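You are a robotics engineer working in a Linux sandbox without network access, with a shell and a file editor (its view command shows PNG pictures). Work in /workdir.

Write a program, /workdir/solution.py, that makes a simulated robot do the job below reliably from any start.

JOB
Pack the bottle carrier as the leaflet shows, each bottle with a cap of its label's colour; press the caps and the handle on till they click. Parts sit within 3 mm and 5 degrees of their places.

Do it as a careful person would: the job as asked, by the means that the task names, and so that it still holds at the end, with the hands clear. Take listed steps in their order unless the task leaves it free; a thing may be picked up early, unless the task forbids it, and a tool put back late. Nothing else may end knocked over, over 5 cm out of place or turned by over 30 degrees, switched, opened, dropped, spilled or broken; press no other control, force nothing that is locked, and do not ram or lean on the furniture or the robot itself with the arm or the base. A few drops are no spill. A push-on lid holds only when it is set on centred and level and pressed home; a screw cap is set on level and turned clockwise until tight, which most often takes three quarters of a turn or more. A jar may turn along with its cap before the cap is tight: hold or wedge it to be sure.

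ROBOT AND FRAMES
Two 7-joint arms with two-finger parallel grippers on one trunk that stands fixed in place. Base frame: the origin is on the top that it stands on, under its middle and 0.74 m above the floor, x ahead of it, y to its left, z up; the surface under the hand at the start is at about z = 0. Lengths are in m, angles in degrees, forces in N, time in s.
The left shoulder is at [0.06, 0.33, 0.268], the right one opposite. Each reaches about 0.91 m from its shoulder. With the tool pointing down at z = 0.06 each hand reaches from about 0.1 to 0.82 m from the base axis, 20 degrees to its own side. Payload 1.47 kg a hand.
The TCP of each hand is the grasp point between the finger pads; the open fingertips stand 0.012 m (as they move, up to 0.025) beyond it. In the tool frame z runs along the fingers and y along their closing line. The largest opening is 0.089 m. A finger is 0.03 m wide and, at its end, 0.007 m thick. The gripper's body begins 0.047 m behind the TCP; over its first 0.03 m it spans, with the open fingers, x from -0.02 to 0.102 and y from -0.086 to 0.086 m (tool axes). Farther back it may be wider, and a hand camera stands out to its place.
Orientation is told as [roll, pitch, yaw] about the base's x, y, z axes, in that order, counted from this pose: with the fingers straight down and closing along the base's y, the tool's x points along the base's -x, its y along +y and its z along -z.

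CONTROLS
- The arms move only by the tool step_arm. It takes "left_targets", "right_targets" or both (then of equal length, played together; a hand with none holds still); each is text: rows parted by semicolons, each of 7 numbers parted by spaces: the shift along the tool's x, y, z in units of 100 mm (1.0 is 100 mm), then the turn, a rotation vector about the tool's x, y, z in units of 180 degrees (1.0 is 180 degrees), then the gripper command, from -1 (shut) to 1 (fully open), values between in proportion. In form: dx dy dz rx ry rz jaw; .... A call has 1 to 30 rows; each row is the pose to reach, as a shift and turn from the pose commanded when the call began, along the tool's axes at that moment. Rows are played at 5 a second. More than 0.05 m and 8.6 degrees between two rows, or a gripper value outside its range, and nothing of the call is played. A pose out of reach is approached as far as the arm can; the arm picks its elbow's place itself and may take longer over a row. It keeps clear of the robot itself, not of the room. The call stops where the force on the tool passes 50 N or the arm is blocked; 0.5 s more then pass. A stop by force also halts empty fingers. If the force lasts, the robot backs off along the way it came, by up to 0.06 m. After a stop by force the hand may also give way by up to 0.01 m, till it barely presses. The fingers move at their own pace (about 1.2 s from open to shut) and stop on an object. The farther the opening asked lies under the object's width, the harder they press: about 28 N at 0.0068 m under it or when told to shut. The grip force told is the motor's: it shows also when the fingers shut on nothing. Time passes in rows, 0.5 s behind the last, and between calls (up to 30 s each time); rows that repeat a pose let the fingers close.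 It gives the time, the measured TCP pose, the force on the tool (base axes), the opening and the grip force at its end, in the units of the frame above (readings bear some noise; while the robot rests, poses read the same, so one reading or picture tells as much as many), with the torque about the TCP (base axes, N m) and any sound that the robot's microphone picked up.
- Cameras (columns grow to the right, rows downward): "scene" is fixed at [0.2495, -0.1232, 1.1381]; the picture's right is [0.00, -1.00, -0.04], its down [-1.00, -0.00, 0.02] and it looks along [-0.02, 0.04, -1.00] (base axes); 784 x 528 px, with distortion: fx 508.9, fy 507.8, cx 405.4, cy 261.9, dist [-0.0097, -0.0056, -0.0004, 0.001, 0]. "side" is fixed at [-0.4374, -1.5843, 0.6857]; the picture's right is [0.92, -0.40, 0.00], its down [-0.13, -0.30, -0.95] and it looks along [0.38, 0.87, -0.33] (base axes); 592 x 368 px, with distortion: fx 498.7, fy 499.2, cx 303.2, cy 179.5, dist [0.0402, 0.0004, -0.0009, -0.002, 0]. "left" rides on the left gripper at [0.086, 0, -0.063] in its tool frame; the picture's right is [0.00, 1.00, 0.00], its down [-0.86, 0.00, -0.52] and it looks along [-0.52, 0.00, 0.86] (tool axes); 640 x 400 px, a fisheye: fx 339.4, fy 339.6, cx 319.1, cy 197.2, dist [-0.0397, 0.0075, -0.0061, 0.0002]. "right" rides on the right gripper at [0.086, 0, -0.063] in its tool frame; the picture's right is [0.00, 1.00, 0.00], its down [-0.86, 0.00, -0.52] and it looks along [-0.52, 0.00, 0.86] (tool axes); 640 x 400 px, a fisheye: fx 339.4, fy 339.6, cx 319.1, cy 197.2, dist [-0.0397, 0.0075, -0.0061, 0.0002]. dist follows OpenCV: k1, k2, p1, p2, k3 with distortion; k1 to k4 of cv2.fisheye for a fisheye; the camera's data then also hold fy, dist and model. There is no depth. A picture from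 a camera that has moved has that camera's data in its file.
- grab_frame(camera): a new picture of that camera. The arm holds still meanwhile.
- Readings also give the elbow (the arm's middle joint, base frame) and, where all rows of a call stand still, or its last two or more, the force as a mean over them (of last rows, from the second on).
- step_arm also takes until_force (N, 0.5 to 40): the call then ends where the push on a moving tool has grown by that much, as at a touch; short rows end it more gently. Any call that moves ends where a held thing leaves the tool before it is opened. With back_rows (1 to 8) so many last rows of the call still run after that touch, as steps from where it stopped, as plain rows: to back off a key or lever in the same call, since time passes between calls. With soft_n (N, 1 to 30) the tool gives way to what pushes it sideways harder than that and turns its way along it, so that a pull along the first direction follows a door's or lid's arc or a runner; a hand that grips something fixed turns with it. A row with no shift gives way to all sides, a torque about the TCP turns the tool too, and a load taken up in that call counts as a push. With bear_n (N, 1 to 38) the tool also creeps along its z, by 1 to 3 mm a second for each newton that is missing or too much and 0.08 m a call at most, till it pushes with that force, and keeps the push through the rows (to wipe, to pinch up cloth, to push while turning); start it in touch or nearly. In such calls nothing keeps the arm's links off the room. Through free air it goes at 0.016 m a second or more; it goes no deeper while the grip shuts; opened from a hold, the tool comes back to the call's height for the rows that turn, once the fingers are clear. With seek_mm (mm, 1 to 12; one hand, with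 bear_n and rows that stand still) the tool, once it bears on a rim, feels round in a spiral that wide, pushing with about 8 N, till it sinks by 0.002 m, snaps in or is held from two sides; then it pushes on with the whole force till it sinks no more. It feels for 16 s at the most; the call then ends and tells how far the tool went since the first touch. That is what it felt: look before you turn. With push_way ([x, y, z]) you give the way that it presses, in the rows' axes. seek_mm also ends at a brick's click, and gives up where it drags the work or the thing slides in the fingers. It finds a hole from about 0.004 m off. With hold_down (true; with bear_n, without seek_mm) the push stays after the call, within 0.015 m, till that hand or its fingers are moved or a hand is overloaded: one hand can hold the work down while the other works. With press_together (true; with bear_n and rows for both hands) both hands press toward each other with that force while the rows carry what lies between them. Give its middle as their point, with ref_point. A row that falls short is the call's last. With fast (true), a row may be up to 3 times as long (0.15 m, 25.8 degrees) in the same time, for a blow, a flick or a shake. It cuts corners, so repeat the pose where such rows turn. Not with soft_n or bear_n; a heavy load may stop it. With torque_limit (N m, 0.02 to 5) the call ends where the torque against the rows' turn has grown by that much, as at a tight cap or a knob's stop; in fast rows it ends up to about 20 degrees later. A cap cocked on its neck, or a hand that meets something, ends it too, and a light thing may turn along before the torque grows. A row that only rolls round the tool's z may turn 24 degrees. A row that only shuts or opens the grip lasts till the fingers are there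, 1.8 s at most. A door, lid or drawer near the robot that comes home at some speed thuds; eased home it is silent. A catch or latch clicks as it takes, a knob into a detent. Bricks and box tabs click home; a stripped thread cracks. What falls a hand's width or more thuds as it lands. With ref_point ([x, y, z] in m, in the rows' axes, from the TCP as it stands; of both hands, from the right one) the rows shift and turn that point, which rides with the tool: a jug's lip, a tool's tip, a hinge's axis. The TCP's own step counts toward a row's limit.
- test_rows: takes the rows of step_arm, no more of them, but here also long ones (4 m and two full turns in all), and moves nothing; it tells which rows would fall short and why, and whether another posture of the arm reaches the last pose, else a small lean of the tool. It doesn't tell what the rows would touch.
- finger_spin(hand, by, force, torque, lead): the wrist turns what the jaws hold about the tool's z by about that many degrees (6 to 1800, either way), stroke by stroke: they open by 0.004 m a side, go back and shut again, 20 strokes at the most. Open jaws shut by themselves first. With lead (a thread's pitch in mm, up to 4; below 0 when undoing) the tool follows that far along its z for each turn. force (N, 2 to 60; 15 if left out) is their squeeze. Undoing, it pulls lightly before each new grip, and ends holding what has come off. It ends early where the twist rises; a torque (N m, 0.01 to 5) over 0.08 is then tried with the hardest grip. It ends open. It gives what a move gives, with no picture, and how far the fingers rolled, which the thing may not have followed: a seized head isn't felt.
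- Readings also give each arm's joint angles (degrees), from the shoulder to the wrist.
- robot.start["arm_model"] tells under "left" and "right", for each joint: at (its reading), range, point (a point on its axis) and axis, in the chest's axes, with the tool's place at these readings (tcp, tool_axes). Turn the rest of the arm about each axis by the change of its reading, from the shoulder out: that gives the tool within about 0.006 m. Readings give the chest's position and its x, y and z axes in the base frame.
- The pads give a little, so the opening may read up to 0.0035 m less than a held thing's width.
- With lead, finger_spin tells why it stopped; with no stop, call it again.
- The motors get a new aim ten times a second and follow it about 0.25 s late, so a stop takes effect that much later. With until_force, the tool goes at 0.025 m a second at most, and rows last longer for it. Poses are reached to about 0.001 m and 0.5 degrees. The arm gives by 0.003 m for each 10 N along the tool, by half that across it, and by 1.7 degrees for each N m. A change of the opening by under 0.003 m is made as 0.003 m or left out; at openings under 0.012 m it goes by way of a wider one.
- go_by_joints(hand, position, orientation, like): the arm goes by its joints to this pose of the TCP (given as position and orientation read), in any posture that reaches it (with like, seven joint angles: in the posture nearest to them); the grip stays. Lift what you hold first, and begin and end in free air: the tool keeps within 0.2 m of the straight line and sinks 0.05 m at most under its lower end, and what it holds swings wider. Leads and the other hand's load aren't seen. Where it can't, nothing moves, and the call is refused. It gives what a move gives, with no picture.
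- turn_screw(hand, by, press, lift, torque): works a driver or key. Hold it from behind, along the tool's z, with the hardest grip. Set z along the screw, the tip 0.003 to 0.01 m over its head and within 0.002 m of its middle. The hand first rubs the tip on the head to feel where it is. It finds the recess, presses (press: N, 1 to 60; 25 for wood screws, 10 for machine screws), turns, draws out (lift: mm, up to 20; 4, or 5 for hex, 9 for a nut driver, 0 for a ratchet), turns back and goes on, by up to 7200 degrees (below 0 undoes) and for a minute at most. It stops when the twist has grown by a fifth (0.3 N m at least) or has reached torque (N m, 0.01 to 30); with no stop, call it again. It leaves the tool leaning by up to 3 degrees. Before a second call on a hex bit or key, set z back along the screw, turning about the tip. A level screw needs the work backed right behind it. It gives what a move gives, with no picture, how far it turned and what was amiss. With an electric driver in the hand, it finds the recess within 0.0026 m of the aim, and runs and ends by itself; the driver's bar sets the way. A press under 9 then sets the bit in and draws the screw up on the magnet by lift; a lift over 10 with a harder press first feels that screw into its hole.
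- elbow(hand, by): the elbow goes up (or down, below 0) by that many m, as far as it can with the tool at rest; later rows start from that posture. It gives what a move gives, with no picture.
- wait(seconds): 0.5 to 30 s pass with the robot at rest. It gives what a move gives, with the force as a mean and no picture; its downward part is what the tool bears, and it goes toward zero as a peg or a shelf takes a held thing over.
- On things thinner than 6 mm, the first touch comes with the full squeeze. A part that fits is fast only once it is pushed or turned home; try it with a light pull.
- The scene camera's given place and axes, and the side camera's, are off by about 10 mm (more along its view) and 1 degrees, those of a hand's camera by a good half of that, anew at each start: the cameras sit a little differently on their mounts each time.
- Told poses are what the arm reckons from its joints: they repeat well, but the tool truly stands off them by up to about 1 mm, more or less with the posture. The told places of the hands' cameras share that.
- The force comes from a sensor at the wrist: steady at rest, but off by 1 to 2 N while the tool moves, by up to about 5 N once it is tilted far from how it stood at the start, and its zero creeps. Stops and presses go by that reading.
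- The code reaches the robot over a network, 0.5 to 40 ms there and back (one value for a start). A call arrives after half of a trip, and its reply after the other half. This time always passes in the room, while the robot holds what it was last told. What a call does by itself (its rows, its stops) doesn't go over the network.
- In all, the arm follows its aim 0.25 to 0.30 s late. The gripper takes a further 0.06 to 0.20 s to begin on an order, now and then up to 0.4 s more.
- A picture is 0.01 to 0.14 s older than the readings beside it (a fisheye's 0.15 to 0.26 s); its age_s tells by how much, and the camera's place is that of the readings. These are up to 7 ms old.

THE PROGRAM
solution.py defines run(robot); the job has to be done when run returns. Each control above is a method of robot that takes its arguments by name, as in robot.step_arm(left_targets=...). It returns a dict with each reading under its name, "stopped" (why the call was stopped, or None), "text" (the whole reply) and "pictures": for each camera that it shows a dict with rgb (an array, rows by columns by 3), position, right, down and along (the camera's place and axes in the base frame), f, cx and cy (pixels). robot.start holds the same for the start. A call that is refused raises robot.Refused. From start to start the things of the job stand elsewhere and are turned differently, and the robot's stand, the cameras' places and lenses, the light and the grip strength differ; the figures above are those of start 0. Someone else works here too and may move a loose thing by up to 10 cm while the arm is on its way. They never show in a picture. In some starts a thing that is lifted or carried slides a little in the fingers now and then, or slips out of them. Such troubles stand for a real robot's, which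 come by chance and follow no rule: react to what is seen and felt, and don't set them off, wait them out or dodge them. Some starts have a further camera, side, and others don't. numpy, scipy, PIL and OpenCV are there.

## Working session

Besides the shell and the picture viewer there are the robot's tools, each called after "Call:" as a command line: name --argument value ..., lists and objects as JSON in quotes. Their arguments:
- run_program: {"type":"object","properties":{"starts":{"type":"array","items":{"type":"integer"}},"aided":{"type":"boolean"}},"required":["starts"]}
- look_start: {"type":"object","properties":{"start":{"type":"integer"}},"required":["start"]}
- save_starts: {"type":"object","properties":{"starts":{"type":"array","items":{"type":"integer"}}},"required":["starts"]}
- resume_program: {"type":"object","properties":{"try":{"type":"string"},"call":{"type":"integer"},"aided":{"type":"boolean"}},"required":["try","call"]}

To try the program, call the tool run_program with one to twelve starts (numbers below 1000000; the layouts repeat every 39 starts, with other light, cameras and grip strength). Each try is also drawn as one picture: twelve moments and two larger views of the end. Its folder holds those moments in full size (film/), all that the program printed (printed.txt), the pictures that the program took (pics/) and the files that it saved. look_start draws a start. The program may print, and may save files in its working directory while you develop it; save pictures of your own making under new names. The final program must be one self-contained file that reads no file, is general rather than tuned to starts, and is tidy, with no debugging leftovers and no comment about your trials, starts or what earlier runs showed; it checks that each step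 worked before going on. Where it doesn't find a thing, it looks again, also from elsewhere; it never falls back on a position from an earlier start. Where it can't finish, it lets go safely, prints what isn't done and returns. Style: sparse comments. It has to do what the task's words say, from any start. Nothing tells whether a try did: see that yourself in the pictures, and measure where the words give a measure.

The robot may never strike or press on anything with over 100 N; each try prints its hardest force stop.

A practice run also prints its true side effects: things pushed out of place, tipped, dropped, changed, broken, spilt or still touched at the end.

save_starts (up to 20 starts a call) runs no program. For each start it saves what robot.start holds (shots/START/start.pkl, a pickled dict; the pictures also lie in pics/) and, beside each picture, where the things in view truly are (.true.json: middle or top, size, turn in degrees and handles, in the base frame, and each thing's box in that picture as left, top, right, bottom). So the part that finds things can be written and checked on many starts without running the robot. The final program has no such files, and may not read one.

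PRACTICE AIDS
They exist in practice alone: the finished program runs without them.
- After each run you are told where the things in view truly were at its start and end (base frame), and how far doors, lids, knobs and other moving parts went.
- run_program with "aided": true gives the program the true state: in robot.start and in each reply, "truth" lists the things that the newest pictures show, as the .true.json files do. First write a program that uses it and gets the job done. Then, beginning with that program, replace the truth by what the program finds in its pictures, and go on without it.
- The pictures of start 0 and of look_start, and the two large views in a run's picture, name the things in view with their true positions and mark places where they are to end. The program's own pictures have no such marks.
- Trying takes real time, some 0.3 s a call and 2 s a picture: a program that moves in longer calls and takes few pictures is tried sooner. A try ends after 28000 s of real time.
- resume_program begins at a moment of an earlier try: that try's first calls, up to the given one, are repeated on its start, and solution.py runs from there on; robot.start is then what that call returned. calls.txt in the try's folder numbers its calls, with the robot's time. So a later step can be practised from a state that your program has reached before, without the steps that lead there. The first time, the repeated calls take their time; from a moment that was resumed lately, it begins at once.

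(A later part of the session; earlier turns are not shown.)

```bash
cd /workdir; ls; wc -l src/*; cat runs/017_start13/printed.txt | head -150
```

```text
__pycache__
ba0.py
build.sh
cam.py
dev.py
ex1.py
ex2.py
ex3.py
ex4.py
ex5.py
ex6.py
ex7.py
ex8.py
ex9.py
exb2.py
exbase.py
lay.pkl
leaf.pkl
leaf_left.pkl
leaf_scene.pkl
m13.npy
m13.pkl
mont.py
o1.txt
o2.txt
pics
rect.py
runs
shots
solution.py
src
start0
t1.pkl
t1.py
t10.py
t11.py
t12.py
t13.py
t14.py
t15.py
t16.py
t17.py
t18.py
t2.py
t3.py
t4.py
t5.py
t6.py
t7.py
t8.py
t9.py
v
  206 src/a_geom.py
  125 src/b_vision.py
  127 src/c_shapes.py
  115 src/d_fit.py
  136 src/e_find.py
  131 src/f_reach.py
  161 src/g_arm.py
   95 src/h_world.py
  143 src/i_survey.py
  311 src/j_job.py
   61 src/z_dev.py
 1611 total
[2 t0 p2] see left +lea(535,-10) +car(279,-113) +rac(415,-270) +gbot(366,120) +gbot(402,31) +bbot(237,382) +rcap(240,-280) +rcap(271,240) +han(437,277)
[5 t0 p5] see None +rbot(282,224) +rbot(286,150) +bbot(186,320) +gcap(213,29) +gcap(244,96) +bcap(173,-187) +bcap(277,384)
[10 t20 p5]    elbow right 0.07089112879985149 [-0.076, -0.389, 0.526]
[12 t20 p6]    test_rows left hand would fall short: row 24, 25, 26, 27, 28, 29, 30 (row 24: joint 7 at its end (1 is at the shoulder); short by 0.006 m and 57.0 degrees; anot
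[13 t20 p6]    test_rows left hand would fall short: row 22, 23, 24, 25, 26, 27, 28, 29, 30 (row 22: joint 7 at its end (1 is at the shoulder); short by 0.004 m and 46.0 degre
[14 t20 p6]    test_rows left hand would fall short: row 24, 25, 26, 27, 28, 29, 30 (row 24: joint 7 at its end (1 is at the shoulder); short by 0.005 m and 51.0 degrees; anot
[15 t20 p6]    test_rows left hand would fall short: row 26, 27, 28, 29, 30 (row 26: joint 7 at its end (1 is at the shoulder); short by 0.007 m and 70.0 degrees; another post
[18 t28 p7] see left ~rbot(269,149)17 ~gcap(199,26)15 ~gcap(228,93)16 ~bcap(160,-189)13
[25 t34 p9]    test_rows left hand would fall short: row 25, 26, 27 (row 25: the arm would meet the robot's body; short by 0.001 m and 68.0 degrees; another posture of the arm
[26 t34 p9]    test_rows left hand would fall short: row 25, 26, 27, 28, 29, 30 (row 25: the arm would meet the robot's body; short by 0.001 m and 70.0 degrees; another postur
[27 t34 p9]    test_rows left hand would fall short: row 25, 26, 27 (row 25: joint 7 at its end (1 is at the shoulder); short by 0.001 m and 49.0 degrees; another posture of t
[30 t40 p10] calibrate left [ 0.09 -4.75 -0.75 -0.01  0.44 -0.29] [ 279.27 -111.26    0.      0.      0.     83.15]
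[33 t45 p11] see left -bcap(277,384) ~bbot(163,318)23
[36 t47 p12] see left ~rcap(237,209)46 ~rbot(262,225)20
[40 t56 p13] see right ~gbot(363,132)10 ~rbot(263,162)11 ~gcap(193,35)9 ~gcap(223,104)11
[43 t60 p13]    elbow right 0.03120685545102564 [0.0189, -0.4362, 0.543]
[44 t60 p14] see right +bcap(215,-443) ~gcap(225,94)11
[47 t64 p14]    elbow right 0.01772647262577154 [0.0362, -0.435, 0.5461]
[48 t64 p15] see right ~gcap(197,26)9
[51 t68 p15]    elbow right 0.03191117819082723 [0.023, -0.448, 0.5391]
[52 t68 p16] see right ~gbot(367,122)10 ~rbot(268,153)11
[52 t68 p16] calibrate right [ 3.68 -2.47 -0.04  0.73 -0.03  0.12] [ 279.19 -110.95    0.      0.      0.     83.2 ]
[55 t73 p17] see right -rcap(237,209)
[55 t73 p17] prepare None lea(535,-10) car(282,-111) rac(419,-264) gbot(365,123) gbot(403,34) bbot(235,383) rcap(244,-278) han(437,278) rbot(259,227) rbot(268,152) bbot(163,320) gcap(200,29) gcap(229,97) bcap(162,-190) bcap(219,-441)
[57 t80 p17]    elbow right 0.07409112879985147 [-0.0803, -0.3951, 0.522]
[61 t89 p18] see left +rcap(85,-192)
[61 t89 p18] go_over ===== long divider left lon(453,-263) [  0.74 -57.47   0.08 -25.1   30.  ]
[64 t99 p19] measure long divider [-1.53  1.99  0.09 -0.02 -0.   -0.14]
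[69 t105 p20] check_load 0.85 [-61.38  -0.12  45.23   0.31 -29.17   0.08] 0.0047
[72 t106 p21] check_load 0.04 [-61.07  -0.12  45.41   0.3  -29.26   0.08] 0.0047
[75 t113 p22] measure carrier [ 1.08  0.44  0.52 -0.02 -0.    0.21]
[75 t113 p22] go_to_seat [  0.52 -65.39   0.15 -31.64  29.26]
[77 t115 p22]    near 0.0 at [-0.8   0.24 61.07] rot [ 0.24  2.16 -0.03] F [-0.02  0.2   0.1 ] M [-0.04 -0.   -0.01]
[79 t116 p22]    far 0.0 at [ 0.74 -0.01 60.7 ] rot [ 0.24  2.26 -0.03] F [ 0.58  0.17 -0.3 ] M [ 0.   -0.04 -0.  ]
[82 t120 p22]    down 0.0 at [ 0.16 -0.41 32.06] rot [-0.11  0.26 -0.02] F [ 0.77  0.29 -0.1 ] M [-0.02 -0.04 -0.01]
[90 t135 p22]    height 2.4
[94 t147 p23] go_over ===== short divider right sho(375,-270) [  0.32  16.23   0.08  81.43 -20.  ]
[97 t156 p24] measure short divider [-1.1   0.95 -0.15  0.02  0.   -0.31]
[102 t161 p25] check_load 0.72 [-6.81  0.21 77.51 -0.27 20.68  0.02] 0.0047
[105 t165 p26] check_load 0.48 [-6.89  0.12 77.21 -0.38 20.54  0.06] 0.0047
[108 t171 p27] measure carrier [0.91 0.99 0.07 0.02 0.01 0.66]
[108 t171 p27] go_to_seat [  0.35  43.17   0.15 -50.78 -20.54]
[111 t174 p27]    near 0.0 at [-2.11 -0.39 61.1 ] rot [-0.03  3.58  0.  ] F [ 0.38  0.15 -0.  ] M [-0.01  0.05  0.01]
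[113 t175 p27]    far 0.0 at [-0.01 -0.45 61.36] rot [-0.12  3.48  0.04] F [-0.25 -0.43  0.3 ] M [ 0.06 -0.04 -0.03]
[116 t181 p27]    down 0.0 at [-0.64  0.25  5.47] rot [-0.11  0.08 -0.16] F [-0.42 -0.66  0.2 ] M [ 0.02 -0.03 -0.  ]
[124 t196 p27]    height 3.1
[127 t202 p27]    elbow right 0.06777260815252584 [0.0812, -0.3688, 0.562]
[128 t202 p28] go_over ===== short divider right sho(414,-267) [  0.36  14.92   0.08  82.26 -20.  ]
[131 t210 p29] measure short divider [-0.39 -0.51 -0.18 -0.   -0.    0.13]
[136 t215 p30] check_load 0.69 [-4.91  0.05 76.52 -0.07 20.67 -0.03] 0.0047
[139 t219 p31] check_load 0.49 [-5.1  -0.16 76.48  0.05 20.53 -0.02] 0.0047
[142 t226 p32] measure carrier [-0.74  1.01  0.06  0.01  0.    0.4 ]
[142 t226 p32] go_to_seat [  0.31  37.72   0.15 -45.06 -20.53]
[144 t227 p32]    near 0.0 at [-1.95  0.21 60.61] rot [-0.13  3.28 -0.08] F [ 0.02 -0.2  -0.4 ] M [-0.03  0.05  0.02]
[146 t229 p32]    far 0.0 at [-0.06  0.18 60.72] rot [-0.04  3.28 -0.02] F [ 1.25  0.45 -0.  ] M [-0.1  -0.08  0.02]
[148 t230 p32]    far 0.8 at [-0.29  0.79 60.17] rot [-0.12  3.38 -0.38] F [-0.41  0.05  0.3 ] M [ 0.09 -0.01 -0.04]
[151 t236 p32]    down 0.0 at [-1.09  0.69  4.74] rot [-0.23  0.08 -0.45] F [-0.43  0.25  1.6 ] M [ 0.1   0.15 -0.09]
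[159 t251 p32]    height 3.1
[162 t254 p33] go_over ===== green bottle right gbot(401,34) [ 0.5  46.84  0.12 -1.78  0.  ]
[165 t262 p34] measure green bottle [-1.11 -0.71  0.12 -0.   -0.    0.  ]
green bottle: the fingers did not close on the green bottle
[173 t269 p35] go_over ===== green bottle right gbot(402,34) [ 0.5  46.76  0.12 -1.71  0.  ]
[176 t278 p36] measure green bottle [-0.7  -0.67  0.16  0.   -0.    0.  ]
green bottle: the fingers did not close on the green bottle
[184 t285 p37] go_over ===== green bottle right gbot(402,33) [ 0.5  46.77  0.12 -1.7   0.  ]
[187 t293 p38] measure green bottle [-0.39  0.02  0.01  0.    0.    0.  ]
green bottle: the fingers did not close on the green bottle
[192 t300 p38] end cpu 17
```

```bash
cd /workdir; cat src/a_geom.py src/b_vision.py src/c_shapes.py
```

```text
"""Packs the bottle carrier: dividers, bottles, caps and handle, in the leaflet's order."""
import copy
import functools
import heapq
import itertools

import cv2
import numpy as np
from scipy.spatial.transform import Rotation

HANDS = ("left", "right")
DOWN = np.diag([-1.0, 1.0, -1.0])
EX, EY, EZ = np.eye(3)


# ---------------------------------------------------------------- poses

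def unit(v):
    return v / (np.linalg.norm(v, axis=-1, keepdims=True) + 1e-12)


def circle(n):
    a = np.linspace(0, 2 * np.pi, n, endpoint=False)
    return np.stack([np.cos(a), np.sin(a), 0 * a], 1)


def pose(p=(0, 0, 0), R=None):
    T = np.eye(4)
    T[:3, 3] = p
    if R is not None:
        T[:3, :3] = R
    return T


def shift(x=0.0, y=0.0, z=0.0):
    return pose((x, y, z))


def turn(axis, degrees):
    return pose(R=Rotation.from_rotvec(np.radians(degrees) * np.asarray(axis)).as_matrix())


def planar(x, y, yaw=0.0, z=0.0):
    return shift(x, y, z) @ turn(EZ, yaw)


def inv(T):
    return pose(-T[:3, :3].T @ T[:3, 3], T[:3, :3].T)


def apply(T, P):
    return np.asarray(P, float) @ T[:3, :3].T + T[:3, 3]


def to_vec(T):
    return np.r_[T[:3, 3], Rotation.from_matrix(T[:3, :3]).as_rotvec()]


def from_vec(v):
    return pose(v[:3], Rotation.from_rotvec(v[3:]).as_matrix())


def yaw_of(T):
    return np.degrees(np.arctan2(T[1, 0], T[0, 0]))


def apart(A, B):
    """Distance in m and angle in degrees between two poses."""
    v = to_vec(inv(A) @ B)
    return np.linalg.norm(v[:3]), np.degrees(np.linalg.norm(v[3:]))


def blend(A, B, s):
    return A @ from_vec(s * to_vec(inv(A) @ B))


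def read_pose(reply, hand):
    R = Rotation.from_euler("xyz", reply[hand + "_orientation"], degrees=True).as_matrix()
    return pose(reply[hand + "_position"], R @ DOWN)


# ---------------------------------------------------------------- solids

class Box:
    def __init__(self, x, y, z, skin, bevel=0.0):
        lo, hi = np.sort([x, y, z], axis=1).T
        self.mid, self.half = (lo + hi) / 2, (hi - lo) / 2
        self.skin, self.bevel = skin, bevel

    def depth(self, eye, rays):
        """How far along each ray it is hit."""
        k = 1 / np.where(np.abs(rays) < 1e-9, 1e-9, rays)
        mid, half = (self.mid - eye) * k, np.abs(self.half * k)
        near, far = (mid - half).max(-1), (mid + half).min(-1)
        return np.where((near < far) & (near > 0), near, np.inf)

    def distance(self, P):
        d = np.abs(P - self.mid) - self.half
        return np.linalg.norm(np.maximum(d, 0), axis=-1) + np.minimum(d.max(-1), 0)

    def surface(self, step):
        """Points of the surface, with outward normals as long as the area they stand for."""
        out = []
        for a, s in itertools.product(range(3), (-1, 1)):
            n = np.maximum(np.ceil(2 * self.half / step), 1).astype(int)
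            ticks = [(np.arange(k) + 0.5) * 2 / k - 1 for k in n]
            ticks[a] = [s]
            P = np.array(list(itertools.product(*ticks))) * self.half + self.mid
            area = 4 * self.half.prod() / self.half[a] / len(P)
            out.append(np.stack([P, 0 * P + s * area * np.eye(3)[a]]))
        return np.concatenate(out, 1)

    def cloud(self, step):
        """Points of the surface, edges included."""
        ticks = [np.linspace(-1, 1, 2 + int(2 * h / step)) for h in self.half]
        P = np.stack(np.meshgrid(*ticks), -1).reshape(-1, 3)
        return P[np.abs(P).max(1) > 0.999] * self.half + self.mid

    def outline(self, eye, step):
        """Points of the silhouette, with its tangents and outward normals."""
        out, core, rel = [], self.half - self.bevel, eye - self.mid
        for a, b, c in ((0, 1, 2), (1, 2, 0), (2, 0, 1)):
            for sb, sc in itertools.product((-1, 1), repeat=2):
                if (sb * rel[b] > core[b]) == (sc * rel[c] > core[c]):
                    continue
                n = max(1, int(2 * core[a] / step))
                P = np.zeros((n, 3))
                P[:, a] = (np.arange(n) + 0.5 - n / 2) * 2 * core[a] / n
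                P[:, b], P[:, c] = sb * core[b], sc * core[c]
                T = np.tile(np.eye(3)[a], (n, 1))
                N = unit(np.cross(T, P - rel))
                N *= np.sign(sb * N[:, b] + sc * N[:, c])[:, None]
                out.append(np.stack([self.mid + P + self.bevel * N, T, N]))
        return np.concatenate(out, 1) if out else np.zeros((3, 0, 3))


class Rod:
    """An upright cylinder."""

    def __init__(self, r, z, skin, bevel=0.0, x=0.0):
        self.mid = np.array([x, 0, (z[0] + z[1]) / 2])
        self.half = np.array([r, r, abs(z[1] - z[0]) / 2])
        self.skin, self.bevel = skin, bevel

    def depth(self, eye, rays):
        e = eye - self.mid
        a = (rays[..., :2] ** 2).sum(-1) + 1e-12
        b = rays[..., :2] @ e[:2] / a
        disc = b * b - (e[:2] @ e[:2] - self.half[0] ** 2) / a
        root = np.sqrt(np.maximum(disc, 0))
        k = 1 / np.where(np.abs(rays[..., 2]) < 1e-9, 1e-9, rays[..., 2])
        near = np.maximum(-b - root, -e[2] * k - np.abs(self.half[2] * k))
        far = np.minimum(-b + root, -e[2] * k + np.abs(self.half[2] * k))
        return np.where((disc > 0) & (near < far) & (near > 0), near, np.inf)

    def distance(self, P):
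        Q = P - self.mid
        side = np.hypot(Q[..., 0], Q[..., 1]) - self.half[0]
        end = np.abs(Q[..., 2]) - self.half[2]
        return np.hypot(np.maximum(side, 0), np.maximum(end, 0)) + np.minimum(np.maximum(side, end), 0)

    def surface(self, step):
        r, h = self.half[0], self.half[2]
        U, n = circle(max(8, int(2 * np.pi * r / step))), int(np.ceil(2 * h / step))
        out = [(r * U + EZ * h * (2 * i + 1 - n) / n, U * 4 * np.pi * r * h / n / len(U)) for i in range(n)]
        out += [(k * r * U + s * h * EZ, 0 * U + s * EZ * np.pi * r * r / 2 / len(U))
                for s in (-1, 1) for k in (0.5, 0.87)]
        P, N = np.concatenate(out, 1)
        return np.stack([P + self.mid, N])

    def cloud(self, step):
        rim = self.half[0] * circle(max(8, int(2 * np.pi * self.half[0] / step)))
        heights = np.linspace(-1, 1, 2 + int(2 * self.half[2] / step)) * self.half[2]
        return np.concatenate([rim + z * EZ for z in heights] + [rim / 2 + heights[-1] * EZ]) + self.mid

    def outline(self, eye, step):
        r, h, rel = self.half[0] - self.bevel, self.half[2] - self.bevel, eye - self.mid
        out_way = circle(max(12, int(2 * np.pi * r / step)))
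        rows = []
        for s in (-1, 1):
            U = out_way[(out_way @ rel > r) != (s * rel[2] > h)]
            rows.append((r * U + s * h * EZ, np.cross(EZ, U), U + s * EZ))
        away = np.hypot(rel[0], rel[1])
        if away > r:
            n = max(1, int(2 * h / step))
            for s in (-1, 1):
                b = np.arctan2(rel[1], rel[0]) + s * np.arccos(r / away)
                U = np.tile([np.cos(b), np.sin(b), 0], (n, 1))
                rows.append((r * U + np.outer((np.arange(n) + 0.5 - n / 2) * 2 * h / n, EZ), U * 0 + EZ, U))
        P, T, U = (np.concatenate(v) for v in zip(*rows))
        N = unit(np.cross(T, P - rel))
        N *= np.sign((N * U).sum(1))[:, None]
        return np.stack([self.mid + P + self.bevel * N, T, N])


class Ring(Rod):
    """A round mark on a level face."""

    def __init__(self, r, z, skin, x=0.0):
        super().__init__(r, (z, z + 1e-5), skin, 0.0, x)

    def outline(self, eye, step):
        U = circle(max(16, int(2 * np.pi * self.half[0] / step)))
        P, T = self.mid + self.half[0] * U, np.cross(EZ, U)
        N = unit(np.cross(T, P - eye))
        return np.stack([P, T, N * np.sign((N * U).sum(1))[:, None]])


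# ---------------------------------------------------------------- cameras

LENS = shift(0.0859, 0.0, -0.0638) @ turn(EY, -31.165) @ turn(EZ, 90)


class Guess:
    """A pose that is being estimated, with what is known about it beforehand."""

    def __init__(self, T, spread):
        self.T = T.copy()
        self.expect(spread)

    def expect(self, spread):
        """Spread in m and degrees along the pose's own axes; zero fixes an axis."""
        s = np.r_[spread[:3], np.radians(spread[3:])]
        self.prior, self.info = self.T.copy(), np.diag(1 / np.maximum(s, 1e-7) ** 2)


def ramp(v, lo, hi):
    return np.clip((v - lo) / (hi - lo), 0, 1)


def balance(rgb):
    """The picture in units of the colour of the green table top."""
    v = cv2.blur(rgb, (5, 5))[::4, ::4].reshape(-1, 3) + 1
    tone = np.log(v[:, ::2] / v[:, 1:2])
    greenish = (tone < (-0.02, 0)).all(1) & (tone > (-0.4, -0.5)).all(1) & (v[:, 1] > 40)
    top = greenish if greenish.sum() > 50 else np.ones(len(v), bool)
    for width in (0.1, 0.06):
        off = np.linalg.norm(tone - np.median(tone[top], 0), axis=1)
        top = top & (off <= max(width, np.percentile(off[top], 20)))
    r, b = np.exp(np.median(tone[top], 0))
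    return rgb / (np.array([r, 1, b]) * np.percentile(v[top, 1], 65)).astype(np.float32)


def classify(image):
    """How much each pixel looks like each material."""
    v = cv2.GaussianBlur(image, (0, 0), 0.8) + 0.05
    r, b, light = np.log(v[..., 0] / v[..., 1]), np.log(v[..., 2] / v[..., 1]), v.max(-1)
    lit = ramp(light, 0.12, 0.25)
    red = ramp(r + 1.5 * b, 0.45, 0.7) * ramp(r, 0.42, 0.6) * lit
    grey = ramp(np.hypot(r - 0.15, b - 0.17), 0.22, 0.12) * ramp(r + b, 0.1, 0.2)
    return {
        "table": ramp(np.hypot(r, b), 0.16, 0.08) * ramp(r + b, 0.2, 0.1) * ramp(light, 0.25, 0.45),
        "red": red,
        "blue": ramp(b - r, 0.2, 0.4) * ramp(b, 0.22, 0.38) * lit,
        "green": ramp(r + b, -0.17, -0.36) * ramp(r, 0.32, 0.22) * lit,
        "wood": ramp(r - b, 0.25, 0.45) * ramp(r, 0.2, 0.3) * (1 - red) * lit,
        "paper": grey * ramp(light, 0.8, 1.2),
        "ink": ramp(r - b, 0.1, 0.2) * ramp(r, 0.18, 0.26) + ramp(np.hypot(r, b), 0.3, 0.45) * (r < 0.18),
        "black": ramp(light, 0.85, 0.6),
    }


class Shot:
    """One picture. Its camera stands at base @ error @ lens @ mount."""

    def __init__(self, pic, mount, hand=None, tool=None, gap=0.0):
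        self.image = balance(np.asarray(pic["rgb"], np.float32)[..., :3])
        self.looks = classify(self.image)
        self.size = np.array(self.image.shape[1::-1])
        self.f = np.array([pic["f"], pic.get("fy", pic["f"])])
        self.c = np.array([pic["cx"], pic["cy"]])
        self.k = np.r_[np.asarray(pic.get("dist", []), float), np.zeros(5)][:5]
        self.fisheye = pic.get("model") == "fisheye"
        self.hand, self.gap, self.mount = hand, gap, mount
        self.lens = LENS if hand else np.eye(4)
        u, _, v = np.linalg.svd(np.stack([pic["right"], pic["down"], pic["along"]], 1))
        self.base = tool if hand else pose(pic["position"], u @ v)
        self.error = Guess(np.eye(4), (0.0005,) * 3 + (0.1,) * 3)

    @property
    def tool(self):
        return self.base @ self.error.T

    @property
    def camera(self):
        return self.tool @ self.lens @ self.mount.T

    def pixel(self, X):
        """Pixels of points given in the camera's frame."""
        k = self.k
        if self.fisheye:
            r = np.hypot(X[..., 0], X[..., 1]) + 1e-12
            t = np.minimum(np.arctan2(r, X[..., 2]), 1.45)
            q = t * t
            m = X[..., :2] * (t * (1 + q * (k[0] + q * (k[1] + q * (k[2] + q * k[3])))) / r)[..., None]
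        else:
            m = X[..., :2] / np.maximum(X[..., 2:], 1e-3)
            q = np.minimum((m * m).sum(-1, keepdims=True), 2.0)
            m = m * (1 + q * (k[0] + q * (k[1] + q * k[4])) + 2 * (m @ k[[3, 2]])[..., None]) + q * k[[3, 2]]
        return m * self.f + self.c

    def project(self, P):
        return self.pixel(apply(inv(self.camera), P))

    def rays(self, uv):
        """Directions of pixels in the base frame."""
        m = (np.asarray(uv, float) - self.c) / self.f
        d = np.linalg.norm(m, axis=-1, keepdims=True) + 1e-12
        t, k = d.copy(), self.k
        for _ in range(6):
            q = t * t
            t = d / (1 + q * (k[0] + q * (k[1] + (q * (k[2] + q * k[3]) if self.fisheye else 0))))
        t = t if self.fisheye else np.arctan(t)
        return np.concatenate([m / d * np.sin(t), np.cos(t)], -1) @ self.camera[:3, :3].T

    def on_plane(self, uv, z):
        d, eye = self.rays(uv), self.camera[:3, 3]
        return eye + d * (z - eye[2]) / np.minimum(d[..., 2:], -1e-3)

    def inside(self, uv, margin=0):
        ok = ((uv > margin) & (uv < self.size - 1 - margin)).all(-1)
        return ok & (np.linalg.norm((uv - self.c) / self.f, axis=-1) < 1.0) if self.fisheye else ok


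def sample(image, uv):
    """Bilinear samples at uv of any shape."""
    flat = uv.reshape(-1, 2).astype(np.float32)
    n = len(flat)
    flat = np.r_[flat, np.zeros((-n % 1024 + 1024 * (n == 0), 2), np.float32)].reshape(-1, 1024, 2)
    out = cv2.remap(image, flat, None, cv2.INTER_LINEAR, borderMode=cv2.BORDER_REPLICATE)
    return out.reshape((-1,) + image.shape[2:])[:n].reshape(uv.shape[:-1] + image.shape[2:])


# ---------------------------------------------------------------- the parts, each standing on z = 0

RIM, FLOOR, POST, PEG, PEG_X = 0.072, 0.008, 0.166, 0.178, 0.086
CELL_X, CELL_Y = 0.049, 0.0245
HALF = {"long": 0.0735, "short": 0.049}
HEIGHT = {"long": 0.06, "short": 0.06, "bottle": 0.125, "cap": 0.027, "handle": 0.016}
RACK = (("short", -0.04), ("short", 0.0), ("long", 0.04))
COLOURS = ("green", "red", "blue")


def both(v):
    return -v, v


def carrier_shape():
    parts = [Box(both(0.079), both(0.0545), (0, RIM), "wood", 0.0005)]
    for s in (-1, 1):
        parts += [Box((s * 0.079, s * 0.093), both(0.013), (0, POST), "wood", 0.0015),
                  Rod(0.004, (POST, PEG), "wood", 0.0008, s * PEG_X)]
    return parts


def divider_shape(kind, y=0.0, z=0.0):
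    half, across = HALF[kind], (y - 0.0025, y + 0.0025)
    low, high = (z, z + 0.03), (z + 0.03, z + 0.06)
    if kind == "long":
        spans = [(both(half), low), ((-half, -0.0275), high), (both(0.0215), high), ((0.0275, half), high)]
    else:
        spans = [(both(half), high), ((-half, -0.003), low), ((0.003, half), low)]
    return [Box(x, across, up, "wood", 0.0004) for x, up in spans]


def rack_shape(slots=()):
    parts = [Box(both(0.018), both(0.057), (0, FLOOR), "wood")]
    parts += [Box(both(0.018), (y - 0.011, y + 0.011), (FLOOR, 0.022), "wood") for _, y in RACK]
    return parts + [part for kind, y in slots for part in divider_shape(kind, y, FLOOR)]


def bottle_shape(colour):
    return [Rod(0.021, (0, 0.046), None, 0.001), Rod(0.021, (0.046, 0.074), colour, 0.001),
            Rod(0.019, (0.074, 0.081), colour, 0.002), Rod(0.015, (0.081, 0.092), None, 0.003),
            Rod(0.0095, (0.092, 0.125), None, 0.001), Ring(0.007, 0.125, "wood")]


def leaflet_shape():
    """The sheet in its own plane: x to the reader's right, y up the page."""
    parts = [Box(both(0.21), (0, 0.3), (-0.003, 0), "paper")]
    for x, y, wide, high in [(0.107, 0.048, 0.047, 0.034), (-0.102, 0.045, 0.02, 0.025)] + [
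            (x, y, 0.016, 0.011) for x in (-0.152, -0.051, 0.05, 0.15) for y in (0.127, 0.215)]:
        parts.append(Box((x - wide, x + wide), (y - high, y + high), (-0.001, 0.0002), "ink"))
    return parts


def tip(gap):
    """How far the fingertips stand beyond the grasp point."""
    return np.sqrt(0.055 ** 2 - (gap / 2 - 0.009) ** 2) - 0.0324


def finger_shape(gap):
    parts, end = [], tip(gap)
    for s in (-1, 1):
        for x, y, z, skin in ((0.0146, (0, 0.002), (-0.04, 0.0003), "black"),
                              (0.015, (0.002, 0.007), (-0.043, 0), "black"),
                              (0.0083, (0.006, 0.0132), (-0.043, -0.0102), "black"),
                              (0.02, (0, 0.018), (-0.07, -0.029), None),
                              (0.012, (0, 0.05), (-0.07, -0.038), None)):
            parts.append(Box(both(x), s * (gap / 2 + np.array(y)), end + np.array(z), skin))
    return parts


@functools.lru_cache
def shape(kind, colour=None):
    if kind in HALF:
        return divider_shape(kind)
    return {"carrier": carrier_shape, "rack": lambda: rack_shape(RACK), "leaflet": leaflet_shape,
            "bottle": lambda: bottle_shape(colour),
            "cap": lambda: [Rod(0.012, (0, 0.027), colour, 0.0008)],
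            "handle": lambda: [Box(both(0.1), both(0.012), (0, 0.016), "wood", 0.001)]}[kind]()


class Thing:
    """A part and its place: in the base frame, or in the tool frame of the hand that holds it."""

    def __init__(self, kind, colour=None, T=np.eye(4), parts=None, hand=None):
        self.kind, self.colour, self.hand = kind, colour, hand
        self.parts = parts or shape(kind, colour)
        self.place = Guess(T, (0,) * 6)

    def samples(self):
        """Points and normals of the outer surface, by skin."""
        found = {}
        for part in self.parts:
            P, N = part.surface(max(0.009, np.sort(part.half)[1] / 3.5))
            bare = np.all([p.distance(P + 1e-4 * unit(N)) > 0 for p in self.parts], 0)
            if part.skin:
                found.setdefault(part.skin, []).append(np.stack([P, N])[:, bare])
        return {skin: np.concatenate(v, 1).astype(np.float32) for skin, v in found.items()}

    def cloud(self):
        P = np.concatenate([p.cloud(0.015 if p.half.max() > 0.12 else 0.006) for p in self.parts])
        return P[(np.abs(P[:, :2]) > (0.07, 0.046)).any(1)] if self.kind == "carrier" else P

    def at(self, T):
        """The same thing in another place."""
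        other = copy.copy(self)
        other.place = Guess(T, (0,) * 6)
        return other

    def __str__(self):
        return f"{self.colour} {self.kind}" if self.colour else self.kind + " divider" * (self.kind in HALF)

    @property
    def T(self):
        return self.place.T

    def seen_from(self, shot):
        """Its pose in the frame of the picture's camera."""
        return inv(shot.lens @ shot.mount.T if self.hand else shot.camera) @ self.T

    def depth(self, shot, rays):
        back = inv(self.seen_from(shot))
        rays = rays @ back[:3, :3].T
        return np.min([p.depth(back[:3, 3], rays) for p in self.parts], 0)
```

```bash
cd /workdir; cat src/d_fit.py src/e_find.py src/f_reach.py
```

```text
# ---------------------------------------------------------------- fitting outlines to pictures

CHANNEL = {"wood": (1, -1, 0), "red": (0.5, -0.5, 0), "blue": (0, -0.8, 0.8), "green": (-0.8, 1.6, -0.8),
           "paper": (0.5, -0.5, 0.5), "black": (-0.3, -0.3, -0.3)}
SLOPE = np.array([[1, 2, 3, 2, 0, -2, -3, -2, -1]], np.float32) / 16


def in_the_way(shot, others, X):
    """Which points of the camera's frame are hidden behind the hand or other things."""
    far = np.linalg.norm(X, axis=-1)
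    rays, hidden = X / far[..., None], np.zeros(far.shape, bool)
    for other in others:
        hidden |= other.depth(shot, rays) < far - 0.002
    return hidden


def outline_of(shot, thing, others):
    """The visible outline in the camera's frame: points, tangents, normals and their skins."""
    C = thing.seen_from(shot)
    eye = inv(C)[:3, 3]
    step = 3.0 * max(min(p.distance(eye) for p in thing.parts), 0.03) / shot.f[0]
    found, skins = [], []
    for part in thing.parts:
        if part.skin not in CHANNEL:
            continue
        P, T, N = part.outline(eye, step)
        keep = np.ones(len(P), bool)
        beside = unit(P - eye + N * np.linalg.norm(P - eye, axis=1, keepdims=True) * 2.5 / shot.f[0])
        for other in thing.parts:
            hit = other.depth(eye, beside)
            keep &= hit > (np.linalg.norm(P - eye, axis=1) - 0.002 if isinstance(part, Ring) else 9)
        found.append(np.stack([apply(C, P), T @ C[:3, :3].T, N @ C[:3, :3].T])[:, keep])
        skins += [part.skin] * keep.sum()
    X, T, N = np.concatenate(found, 1)
    keep = shot.inside(shot.pixel(X), 5) & (X[:, 2] > 0.01)
    others = [o for o in others if o is not thing]
    for side in (-2.5, 2.5):
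        keep[keep] = ~in_the_way(shot, others, (X + N * side * X[:, 2:] / shot.f[0])[keep])
    return X[keep], T[keep], N[keep], np.array(skins, str)[keep]


def edges_of(shot, thing, others, reach):
    """For each outline point: its place, its normal in the picture, and the edge found along that."""
    X, T, N, skins = outline_of(shot, thing, others)
    uv = shot.pixel(X)
    along = unit(shot.pixel(X + 1e-4 * T) - uv)
    out = along[:, ::-1] * (1, -1)
    out *= np.sign(((shot.pixel(X + 1e-4 * N) - uv) * out).sum(1))[:, None]
    k = np.arange(-reach - 3, reach + 3.1, 0.5)
    line = uv[:, None] + k[:, None] * out[:, None]
    colour = sum(sample(shot.image, line + a * along[:, None]) for a in (-1, 0, 1)) / 3
    drop = np.zeros(line.shape[:2], np.float32)
    for skin in set(skins):
        rows = skins == skin
        slope = cv2.filter2D(colour[rows] @ np.float32(CHANNEL[skin]), -1, SLOPE)
        like = sample(shot.looks[skin], line[rows])
        drop[rows] = slope * (0.3 + 0.7 * np.roll(like, 4, 1)) * (1 - 0.7 * np.roll(like, -5, 1))
    i, j = np.arange(len(X)), (drop[:, 6:-6] * (1 - 0.4 * (k[6:-6] / reach) ** 2)).argmax(1) + 6
    a, b, c = drop[i, j - 1], drop[i, j], drop[i, j + 1]
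    offset = k[j] + 0.25 * np.clip((a - c) / np.minimum(a - 2 * b + c, -1e-6), -2, 2)
    return X, out, uv + offset[:, None] * out, ramp(b, 0.025, 0.09)


def twist(F):
    """Maps a small motion of the frame F to the same motion in the frame that F is told in."""
    R = F[:3, :3]
    return np.block([[R, np.cross(F[:3, 3], R.T).T], [np.zeros((3, 3)), R]])


def fit(views, free, reaches=(8, 4, 2.5)):
    """Adjusts the free guesses till outlines lie on edges. A view is (shot, thing, what may hide it).

    Returns for each view the share of the outline that lies on an edge, and the outline's length in points."""
    at = {id(g): slice(6 * i, 6 * i + 6) for i, g in enumerate(free)}
    for reach in reaches:
        found = []
        for shot, thing, others in views:
            X, out, edge, trust = edges_of(shot, thing, others, reach)
            found.append((apply(inv(thing.seen_from(shot)), X), out, edge, trust))
        for scale in np.array([0.6, 0.4, 0.25, 0.2]) * reach:
            H, slope, shares = np.zeros((6 * len(free),) * 2), np.zeros(6 * len(free)), []
            for g in free:
                H[at[id(g)], at[id(g)]] = g.info
                slope[at[id(g)]] = g.info @ to_vec(inv(g.prior) @ g.T)
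            for (shot, thing, _), (P, out, edge, trust) in zip(views, found):
                C = thing.seen_from(shot)
                X = apply(C, P)
                uv = shot.pixel(X)
                miss = ((uv - edge) * out).sum(1)
                pull = np.stack([((shot.pixel(X + 1e-5 * e) - uv) * out).sum(1) for e in np.eye(3)], 1) / 1e-5
                pull = np.c_[pull, np.cross(X, pull)]
                links = [(thing.place, twist(C)), (shot.mount, -np.eye(6))]
                if not thing.hand:
                    links.append((shot.error, -twist(inv(shot.lens @ shot.mount.T))))
                J = np.zeros((len(X), len(slope)))
                for g, link in links:
                    if id(g) in at:
                        J[:, at[id(g)]] = pull @ link
                weight = trust / (1 + (miss / scale) ** 2) ** 2 / max(1.0, scale) ** 2
                H += J.T @ (J * weight[:, None])
                slope += J.T @ (miss * weight)
                shares.append(((trust * (np.abs(miss) < 1.2)).sum() / max(len(X), 1), len(X)))
            move = np.linalg.solve(H, -slope)
            for g in free:
                g.T = g.T @ from_vec(move[at[id(g)]])
    spread = np.linalg.inv(H)
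    for g in free:
        g.cover = spread[at[id(g)], at[id(g)]]
    return shares


def fingers_in(shot):
    return Thing("fingers", parts=finger_shape(shot.gap), hand=shot.hand)


# ---------------------------------------------------------------- finding things

LEAN = turn(EX, 60)
SEARCH = {  # kind: grid in m, turn that brings it back to itself, step of turn, height of its colour
    "leaflet": (0.025, 360, 10, 0.0), "carrier": (0.014, 180, 12, 0.04), "rack": (0.01, 360, 12, 0.04),
    "handle": (0.008, 180, 6, 0.012), "bottle": (0.005, 0, 0, 0.068), "cap": (0.005, 0, 0, 0.017)}
AGAINST = {"wood": {"table": 1}, "green": {"table": 0.4}, "red": {"table": 1}, "blue": {"table": 1},
           "paper": {"table": 1, "wood": 1}, "ink": {"table": 1, "paper": 0.5}, "black": {"table": 1}}


def agreement(shot, thing, poses):
    """For each pose, how well the picture has the thing's colours there: from -1 to 1."""
    lens = inv(shot.lens @ shot.mount.T if thing.hand else shot.camera)
    C, scores = (lens @ poses).astype(np.float32), []
    for skin, (P, N) in thing.samples.items():
        evidence = shot.looks[skin] - sum(k * shot.looks[other] for other, k in AGAINST[skin].items())
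        parts = []
        for chunk in np.array_split(C, 1 + len(C) * len(P) // 300000):
            back = chunk[:, :3, :3].transpose(0, 2, 1)
            X = P @ back + chunk[:, None, :3, 3]
            weight = np.maximum(-((N @ back) * unit(X)).sum(-1), 0)
            uv = shot.pixel(X)
            value = sample(evidence, uv) * (shot.inside(uv) & (X[..., 2] > 0))
            parts.append((weight * value).sum(1) / (weight.sum(1) + 1e-12))
        scores.append(np.concatenate(parts))
    return np.mean(scores, 0)


def sight_of(shot, thing, others):
    """The share of a thing that should be in plain view, and how much of that shows bare table."""
    C = thing.seen_from(shot)
    P, N = np.concatenate(list(thing.samples.values()), 1)
    X = apply(C, P)
    area, uv = np.maximum(-(N @ C[:3, :3].T * unit(X)).sum(1), 0), shot.pixel(X)
    seen = shot.inside(uv) & (X[:, 2] > 0) & (area > 0)
    seen[seen] = ~in_the_way(shot, [o for o in others if o is not thing], X[seen])
    bare = area[seen] @ sample(shot.looks["table"], uv[seen]) / (area[seen].sum() + 1e-12)
    return area[seen].sum() / (area.sum() + 1e-12), bare


def on_table(spots, rest):
    """Poses for rows of x, y and yaw."""
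    T = np.tile(np.eye(4), (len(spots), 1, 1))
    c, s = np.cos(np.radians(spots[:, 2])), np.sin(np.radians(spots[:, 2]))
    T[:, 0, 0], T[:, 0, 1], T[:, 1, 0], T[:, 1, 1], T[:, :2, 3] = c, -s, s, c, spots[:, :2]
    return T @ rest


def best_spots(shot, thing, seeds, rest, count):
    """The poses near the seeds that suit the picture best, each with its agreement."""
    grid, period, step, _ = SEARCH[thing.kind]
    cells = np.unique(np.round(seeds[:, :2] / grid), axis=0) * grid
    if not len(cells):
        return []
    yaws = np.arange(0, period, step) if period else np.zeros(1)
    spots = np.c_[np.repeat(cells, len(yaws), 0), np.tile(yaws, len(cells))]
    score, picked = agreement(shot, thing, on_table(spots, rest)), []
    while len(picked) < count and score.max() > 0.15:
        picked.append(spots[score.argmax()])
        turned = np.abs((spots[:, 2] - picked[-1][2] + period / 2) % max(period, 1) - period / 2)
        score[(np.linalg.norm(spots[:, :2] - picked[-1][:2], axis=1) < 4 * grid) & (turned <= 3 * step)] = -1
    if not picked:
        return []
    spots, around = np.array(picked), np.array(list(itertools.product((0, -1, 1), repeat=3)))
    for size in (0.6, 0.4, 0.3, 0.15):
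        trial = spots[:, None] + around * (grid, grid, step) * size
        score = agreement(shot, thing, on_table(trial.reshape(-1, 3), rest)).reshape(len(spots), -1)
        spots = trial[np.arange(len(spots)), score.argmax(1)]
    return sorted(zip(score.max(1), on_table(spots, rest)), key=lambda found: -found[0])


def table_in(shot):
    """A test for whether spots lie on the part of the table that the picture shows."""
    top = cv2.morphologyEx((shot.looks["table"] > 0.7).astype(np.uint8), cv2.MORPH_OPEN, np.ones((7, 7)))
    v, u = np.nonzero(top[::4, ::4])
    P = shot.on_plane(4.0 * np.c_[u, v], 0.0)[:, :2]
    P = P[np.hypot(*P.T) < 1.3]
    if len(P) < 20:
        return lambda Q: np.zeros(len(Q), bool)
    hull = cv2.convexHull(np.float32(P))[:, 0]
    out = unit(np.roll(hull, -1, 0) - hull)[:, ::-1] * (1, -1)
    return lambda Q: (Q[:, :2] @ out.T < (hull * out).sum(1)).all(1) & (np.hypot(Q[:, 0], Q[:, 1]) < 1.1)


def resting(thing, side=0.01, degrees=5.0, up=0.0, lean=0.0):
    """Lets a fit move a thing over the table, and no more than is given off it."""
    level = np.kron(np.eye(2), thing.T[:3, :3])
    thing.place.expect((side, side, up, lean, lean, degrees))
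    thing.place.info = level.T @ thing.place.info @ level
    return thing.place


def settle(shot, thing, others):
    """Fits a thing that rests on the table and tells whether the picture bears it out."""
    size = shot.f[0] * SEARCH[thing.kind][0] / np.linalg.norm(thing.seen_from(shot)[:3, 3])
    reaches = (int(np.clip(size, 5, 14)), 4, 2)
    share, length = fit([(shot, thing, others)], [resting(thing)], reaches)[0]
    seen = sight_of(shot, thing, others)[0]
    thing.merit = share * agreement(shot, thing, thing.T[None])[0]
    return share > 0.4 and length > 12 and seen > (0.3 if length > 150 else 0.6) and thing.merit > 0.25 * seen


def overlaps(thing, others):
    P = apply(thing.T, thing.cloud[::3])
    return any(clearance(o.parts, o.T, P) < -0.004 for o in others if not o.hand)


def clearance(parts, T, cloud):
    """How far these solids, at the pose T, stay from the points."""
    P = apply(inv(T), cloud)
    lo, hi = np.min([p.mid - p.half for p in parts], 0), np.max([p.mid + p.half for p in parts], 0)
    P = P[((P > lo - 0.03) & (P < hi + 0.03)).all(1)]
    return min(p.distance(P).min() for p in parts) if len(P) else 0.03


def find(shot, model, others, where, most=1):
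    """Things like the model in a picture. where tells which spots of the table count; others are known things."""
    grid, _, _, height = SEARCH[model.kind]
    v, u = np.nonzero(shot.looks["table" if model.kind == "leaflet" else model.colour or "wood"][::2, ::2] > 0.6)
    uv = 2.0 * np.c_[u, v]
    seeds = shot.on_plane(uv[shot.inside(uv)], height)
    seeds = seeds[np.unique(np.round(seeds[:, :2] / grid * 2), axis=0, return_index=True)[1]]
    seeds = seeds[where(seeds)]
    seeds = seeds[~in_the_way(shot, others, 9 * apply(inv(shot.camera), seeds))]
    if model.kind == "bottle":
        seeds = (seeds[:, None] + 0.014 * np.r_[circle(6), [0 * EZ]]).reshape(-1, 3)
    found = []
    for score, T in best_spots(shot, model, seeds, LEAN if model.kind == "leaflet" else np.eye(4), 3 + 2 * most):
        if score < 0.25 or len(found) == most:
            break
        thing = model.at(T)
        if not overlaps(thing, others + found) and settle(shot, thing, others + found):
            found.append(thing)
    return found


# ---------------------------------------------------------------- room for the arms

FLIP = turn(EX, 180)
SHOULDER = {"left": np.array([0.06, 0.33, 0.268]), "right": np.array([0.06, -0.33, 0.268])}
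OVER = 0.2  # what is carried passes this high
PITCHES = (0, -10, 10, -20, 20, -30, 30, 40)
GRIP = {  # kind: where the pads take it (along, up), the TCP's distance behind that, its width, the opening
    "long": (0.039, 0.055, 0.017, 0.005, 0.022), "short": (0.025, 0.055, 0.017, 0.005, 0.022),
    "bottle": (0, 0.112, 0.011, 0.019, 0.036), "cap": (0, 0.019, 0.015, 0.024, 0.038),
    "handle": (0, 0.011, 0.017, 0.024, 0.038)}


def fixtures(hand):
    """The robot's mast and the feet of its arms, as that hand meets them."""
    found = [Thing("mast", parts=[Rod(0.053, (0, 0.08), None), Box((-0.12, 0.072), both(0.031), (0.08, 0.1), None)]),
             Thing("pole", T=shift(z=0.1) @ turn(EY, -22), parts=[Rod(0.02, (0, 0.6), None)])]
    for side, p in SHOULDER.items():
        foot = [Rod(0.065, (0, 0.015), None), Rod(0.05, (0, 0.17), None), Box((-0.1, 0), both(0.03), (0, 0.05), None),
                Rod(0.055 if side == hand else 0.11, (0.17, 0.33), None)]
        found.append(Thing("foot", T=shift(*p[:2]), parts=foot))
    return found


@functools.lru_cache
def hand_shape(gap):
    """The room that a hand takes, with its way back along the tool."""
    end, half = tip(gap) + 0.0024, gap / 2
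    spans = [(both(0.015), (s * half, s * (half + wide)), end - back)
             for s in (-1, 1) for wide, back in ((0.007, 0), (0.0135, 0.012))]
    spans += [(both(0.012), both(half + 0.025), end - 0.036), (both(0.008), both(half + 0.05), end - 0.046),
              (both(0.025), both(0.05), -0.044), (both(0.038), both(0.05), -0.075),
              ((-0.057, 0), both(0.017), -0.078), ((0.069, 0.108), both(0.018), -0.046),
              ((0, 0.1), both(0.018), -0.07), (both(0.045), both(0.05), -0.14)]
    return [Box(x, y, (z, -0.3), None) for x, y, z in spans]


def grip_on(kind, pitch):
    """The tool's pose in the frame of the thing that it takes."""
    along, up, back = GRIP[kind][:3]
    return shift(along, 0, up) @ FLIP @ turn(EY, pitch) @ shift(z=-back)


def copies(kind, T):
    """The poses in which a thing at T looks the same."""
    return [T @ turn(EZ, a) for a in range(0, 360, 15 if kind in ("bottle", "cap") else 180)]


def bearing(hand, T):
    """A tool pose as radius, azimuth and height about the shoulder, the wrist's turn and the tool's pitch."""
    d = T[:2, 3] - SHOULDER[hand][:2]
    azimuth, yaw = np.degrees([np.arctan2(d[1], d[0]), np.arctan2(T[0, 1], -T[1, 1])])
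    pitch = np.degrees(np.arctan2(T[2, 0], -T[2, 2]))
    return np.array([np.hypot(*d), azimuth, T[2, 3], (yaw - azimuth + 180) % 360 - 180, pitch])


def at_bearing(hand, r, azimuth, z, wrist=0.0, pitch=0.0):
    return shift(*SHOULDER[hand][:2]) @ turn(EZ, azimuth) @ planar(r, 0, wrist, z) @ FLIP @ turn(EY, pitch)


def limbs(hand, T):
    """About where the wrist and the raised elbow are, from the shoulder."""
    behind = T[:3, 3] - 0.247 * T[:3, 2] - SHOULDER[hand]
    out = unit(behind * (1, 1, 0))
    wrist = behind - 0.076 * unit(out - T[:3, 2] * (out @ T[:3, 2]))
    d = np.linalg.norm(wrist)
    rise = np.arctan2(wrist[2], wrist @ out) + np.arccos(np.clip((d * d - 0.0346) / (0.5954 * d), -1, 1))
    return wrist, 0.298 * (np.cos(rise) * out + np.sin(rise) * EZ)


def strain(hand, T):
    """How awkward a pose is for an arm: from 0, and infinite out of reach."""
    r, azimuth, _, wrist, _ = bearing(hand, T)
    span = np.linalg.norm(limbs(hand, T)[0])
    if not 0.108 < span < 0.643 or abs(wrist) > 165 or abs(azimuth) > 135 or r < 0.095:
        return np.inf
    return (0.5 * (wrist / 120) ** 2 + 4 * ramp(abs(wrist), 125, 165) + 1.5 * ramp(span, 0.18, 0.108)
            + 1.5 * ramp(span, 0.59, 0.643) + ramp(abs(azimuth), 90, 135))


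def cheapest(options, extra):
    """Yields (cost, option) from the cheapest on; extra gives a further cost that is slow to work out."""
    heap = [(cost, i, False, option) for i, (cost, option) in enumerate(options) if np.isfinite(cost)]
    heapq.heapify(heap)
    while heap:
        cost, i, whole, option = heapq.heappop(heap)
        if whole:
            yield cost, option
        elif np.isfinite(cost := cost + extra(option)):
            heapq.heappush(heap, (cost, i, True, option))


class Room:
    """What one arm has to keep clear of."""

    def __init__(self, hand, things, wall):
        self.hand, self.wall = hand, wall
        self.cloud = np.concatenate([apply(t.T, t.cloud) for t in things + fixtures(hand)])

    def free(self, poses, gap, load=None):
        """The least clearance of the hand and its load over these poses."""
        lo, hi = np.min(poses, 0)[:3, 3], np.max(poses, 0)[:3, 3]
        cloud = self.cloud[((self.cloud > lo - (0.22, 0.22, 0.16)) & (self.cloud < hi + (0.22, 0.22, 0.4))).all(1)]
        least = 0.03
        for T in poses:
            arm = SHOULDER[self.hand] + limbs(self.hand, T)
            corners = apply(T, [(0.108, 0, -0.046), (0.015, 0, 0.025), (-0.015, 0, 0.025)])
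            least = min(least, clearance(hand_shape(round(gap, 3)), T, cloud), corners[:, 2].min() + 0.004,
                        -apply(inv(self.wall), np.r_[arm, [corners[0], T[:3, 3]]])[:, 1].max() - 0.06)
            if load:
                least = min(least, clearance(load.parts, T @ load.T, cloud))
        return least

    def visits(self, ways, gap):
        """Yields (cost, way) for the straight ways (pose above, pose at the work) that the hand can go."""
        def risk(way):
            straight = np.allclose(unit(way[1][:3, 3] - way[0][:3, 3]), way[1][:3, 2], atol=0.02)
            room = self.free([blend(*way, s) for s in ((1,) if straight else (1, 0.85, 0.7, 0.5, 0.25, 0))], gap)
            return np.inf if room < 0.001 else 4 * ramp(room, 0.006, 0.001) + ramp(room, 0.02, 0.006)

        return cheapest([(max(strain(self.hand, T) for T in way), way) for way in ways], risk)


def way_to_take(T, lift):
    """Along the tool, from where a thing would be lifted by that much."""
    return T @ shift(z=lift / T[2, 2]), T


def way_to_put(T, lift):
    return shift(z=lift) @ T, T
```

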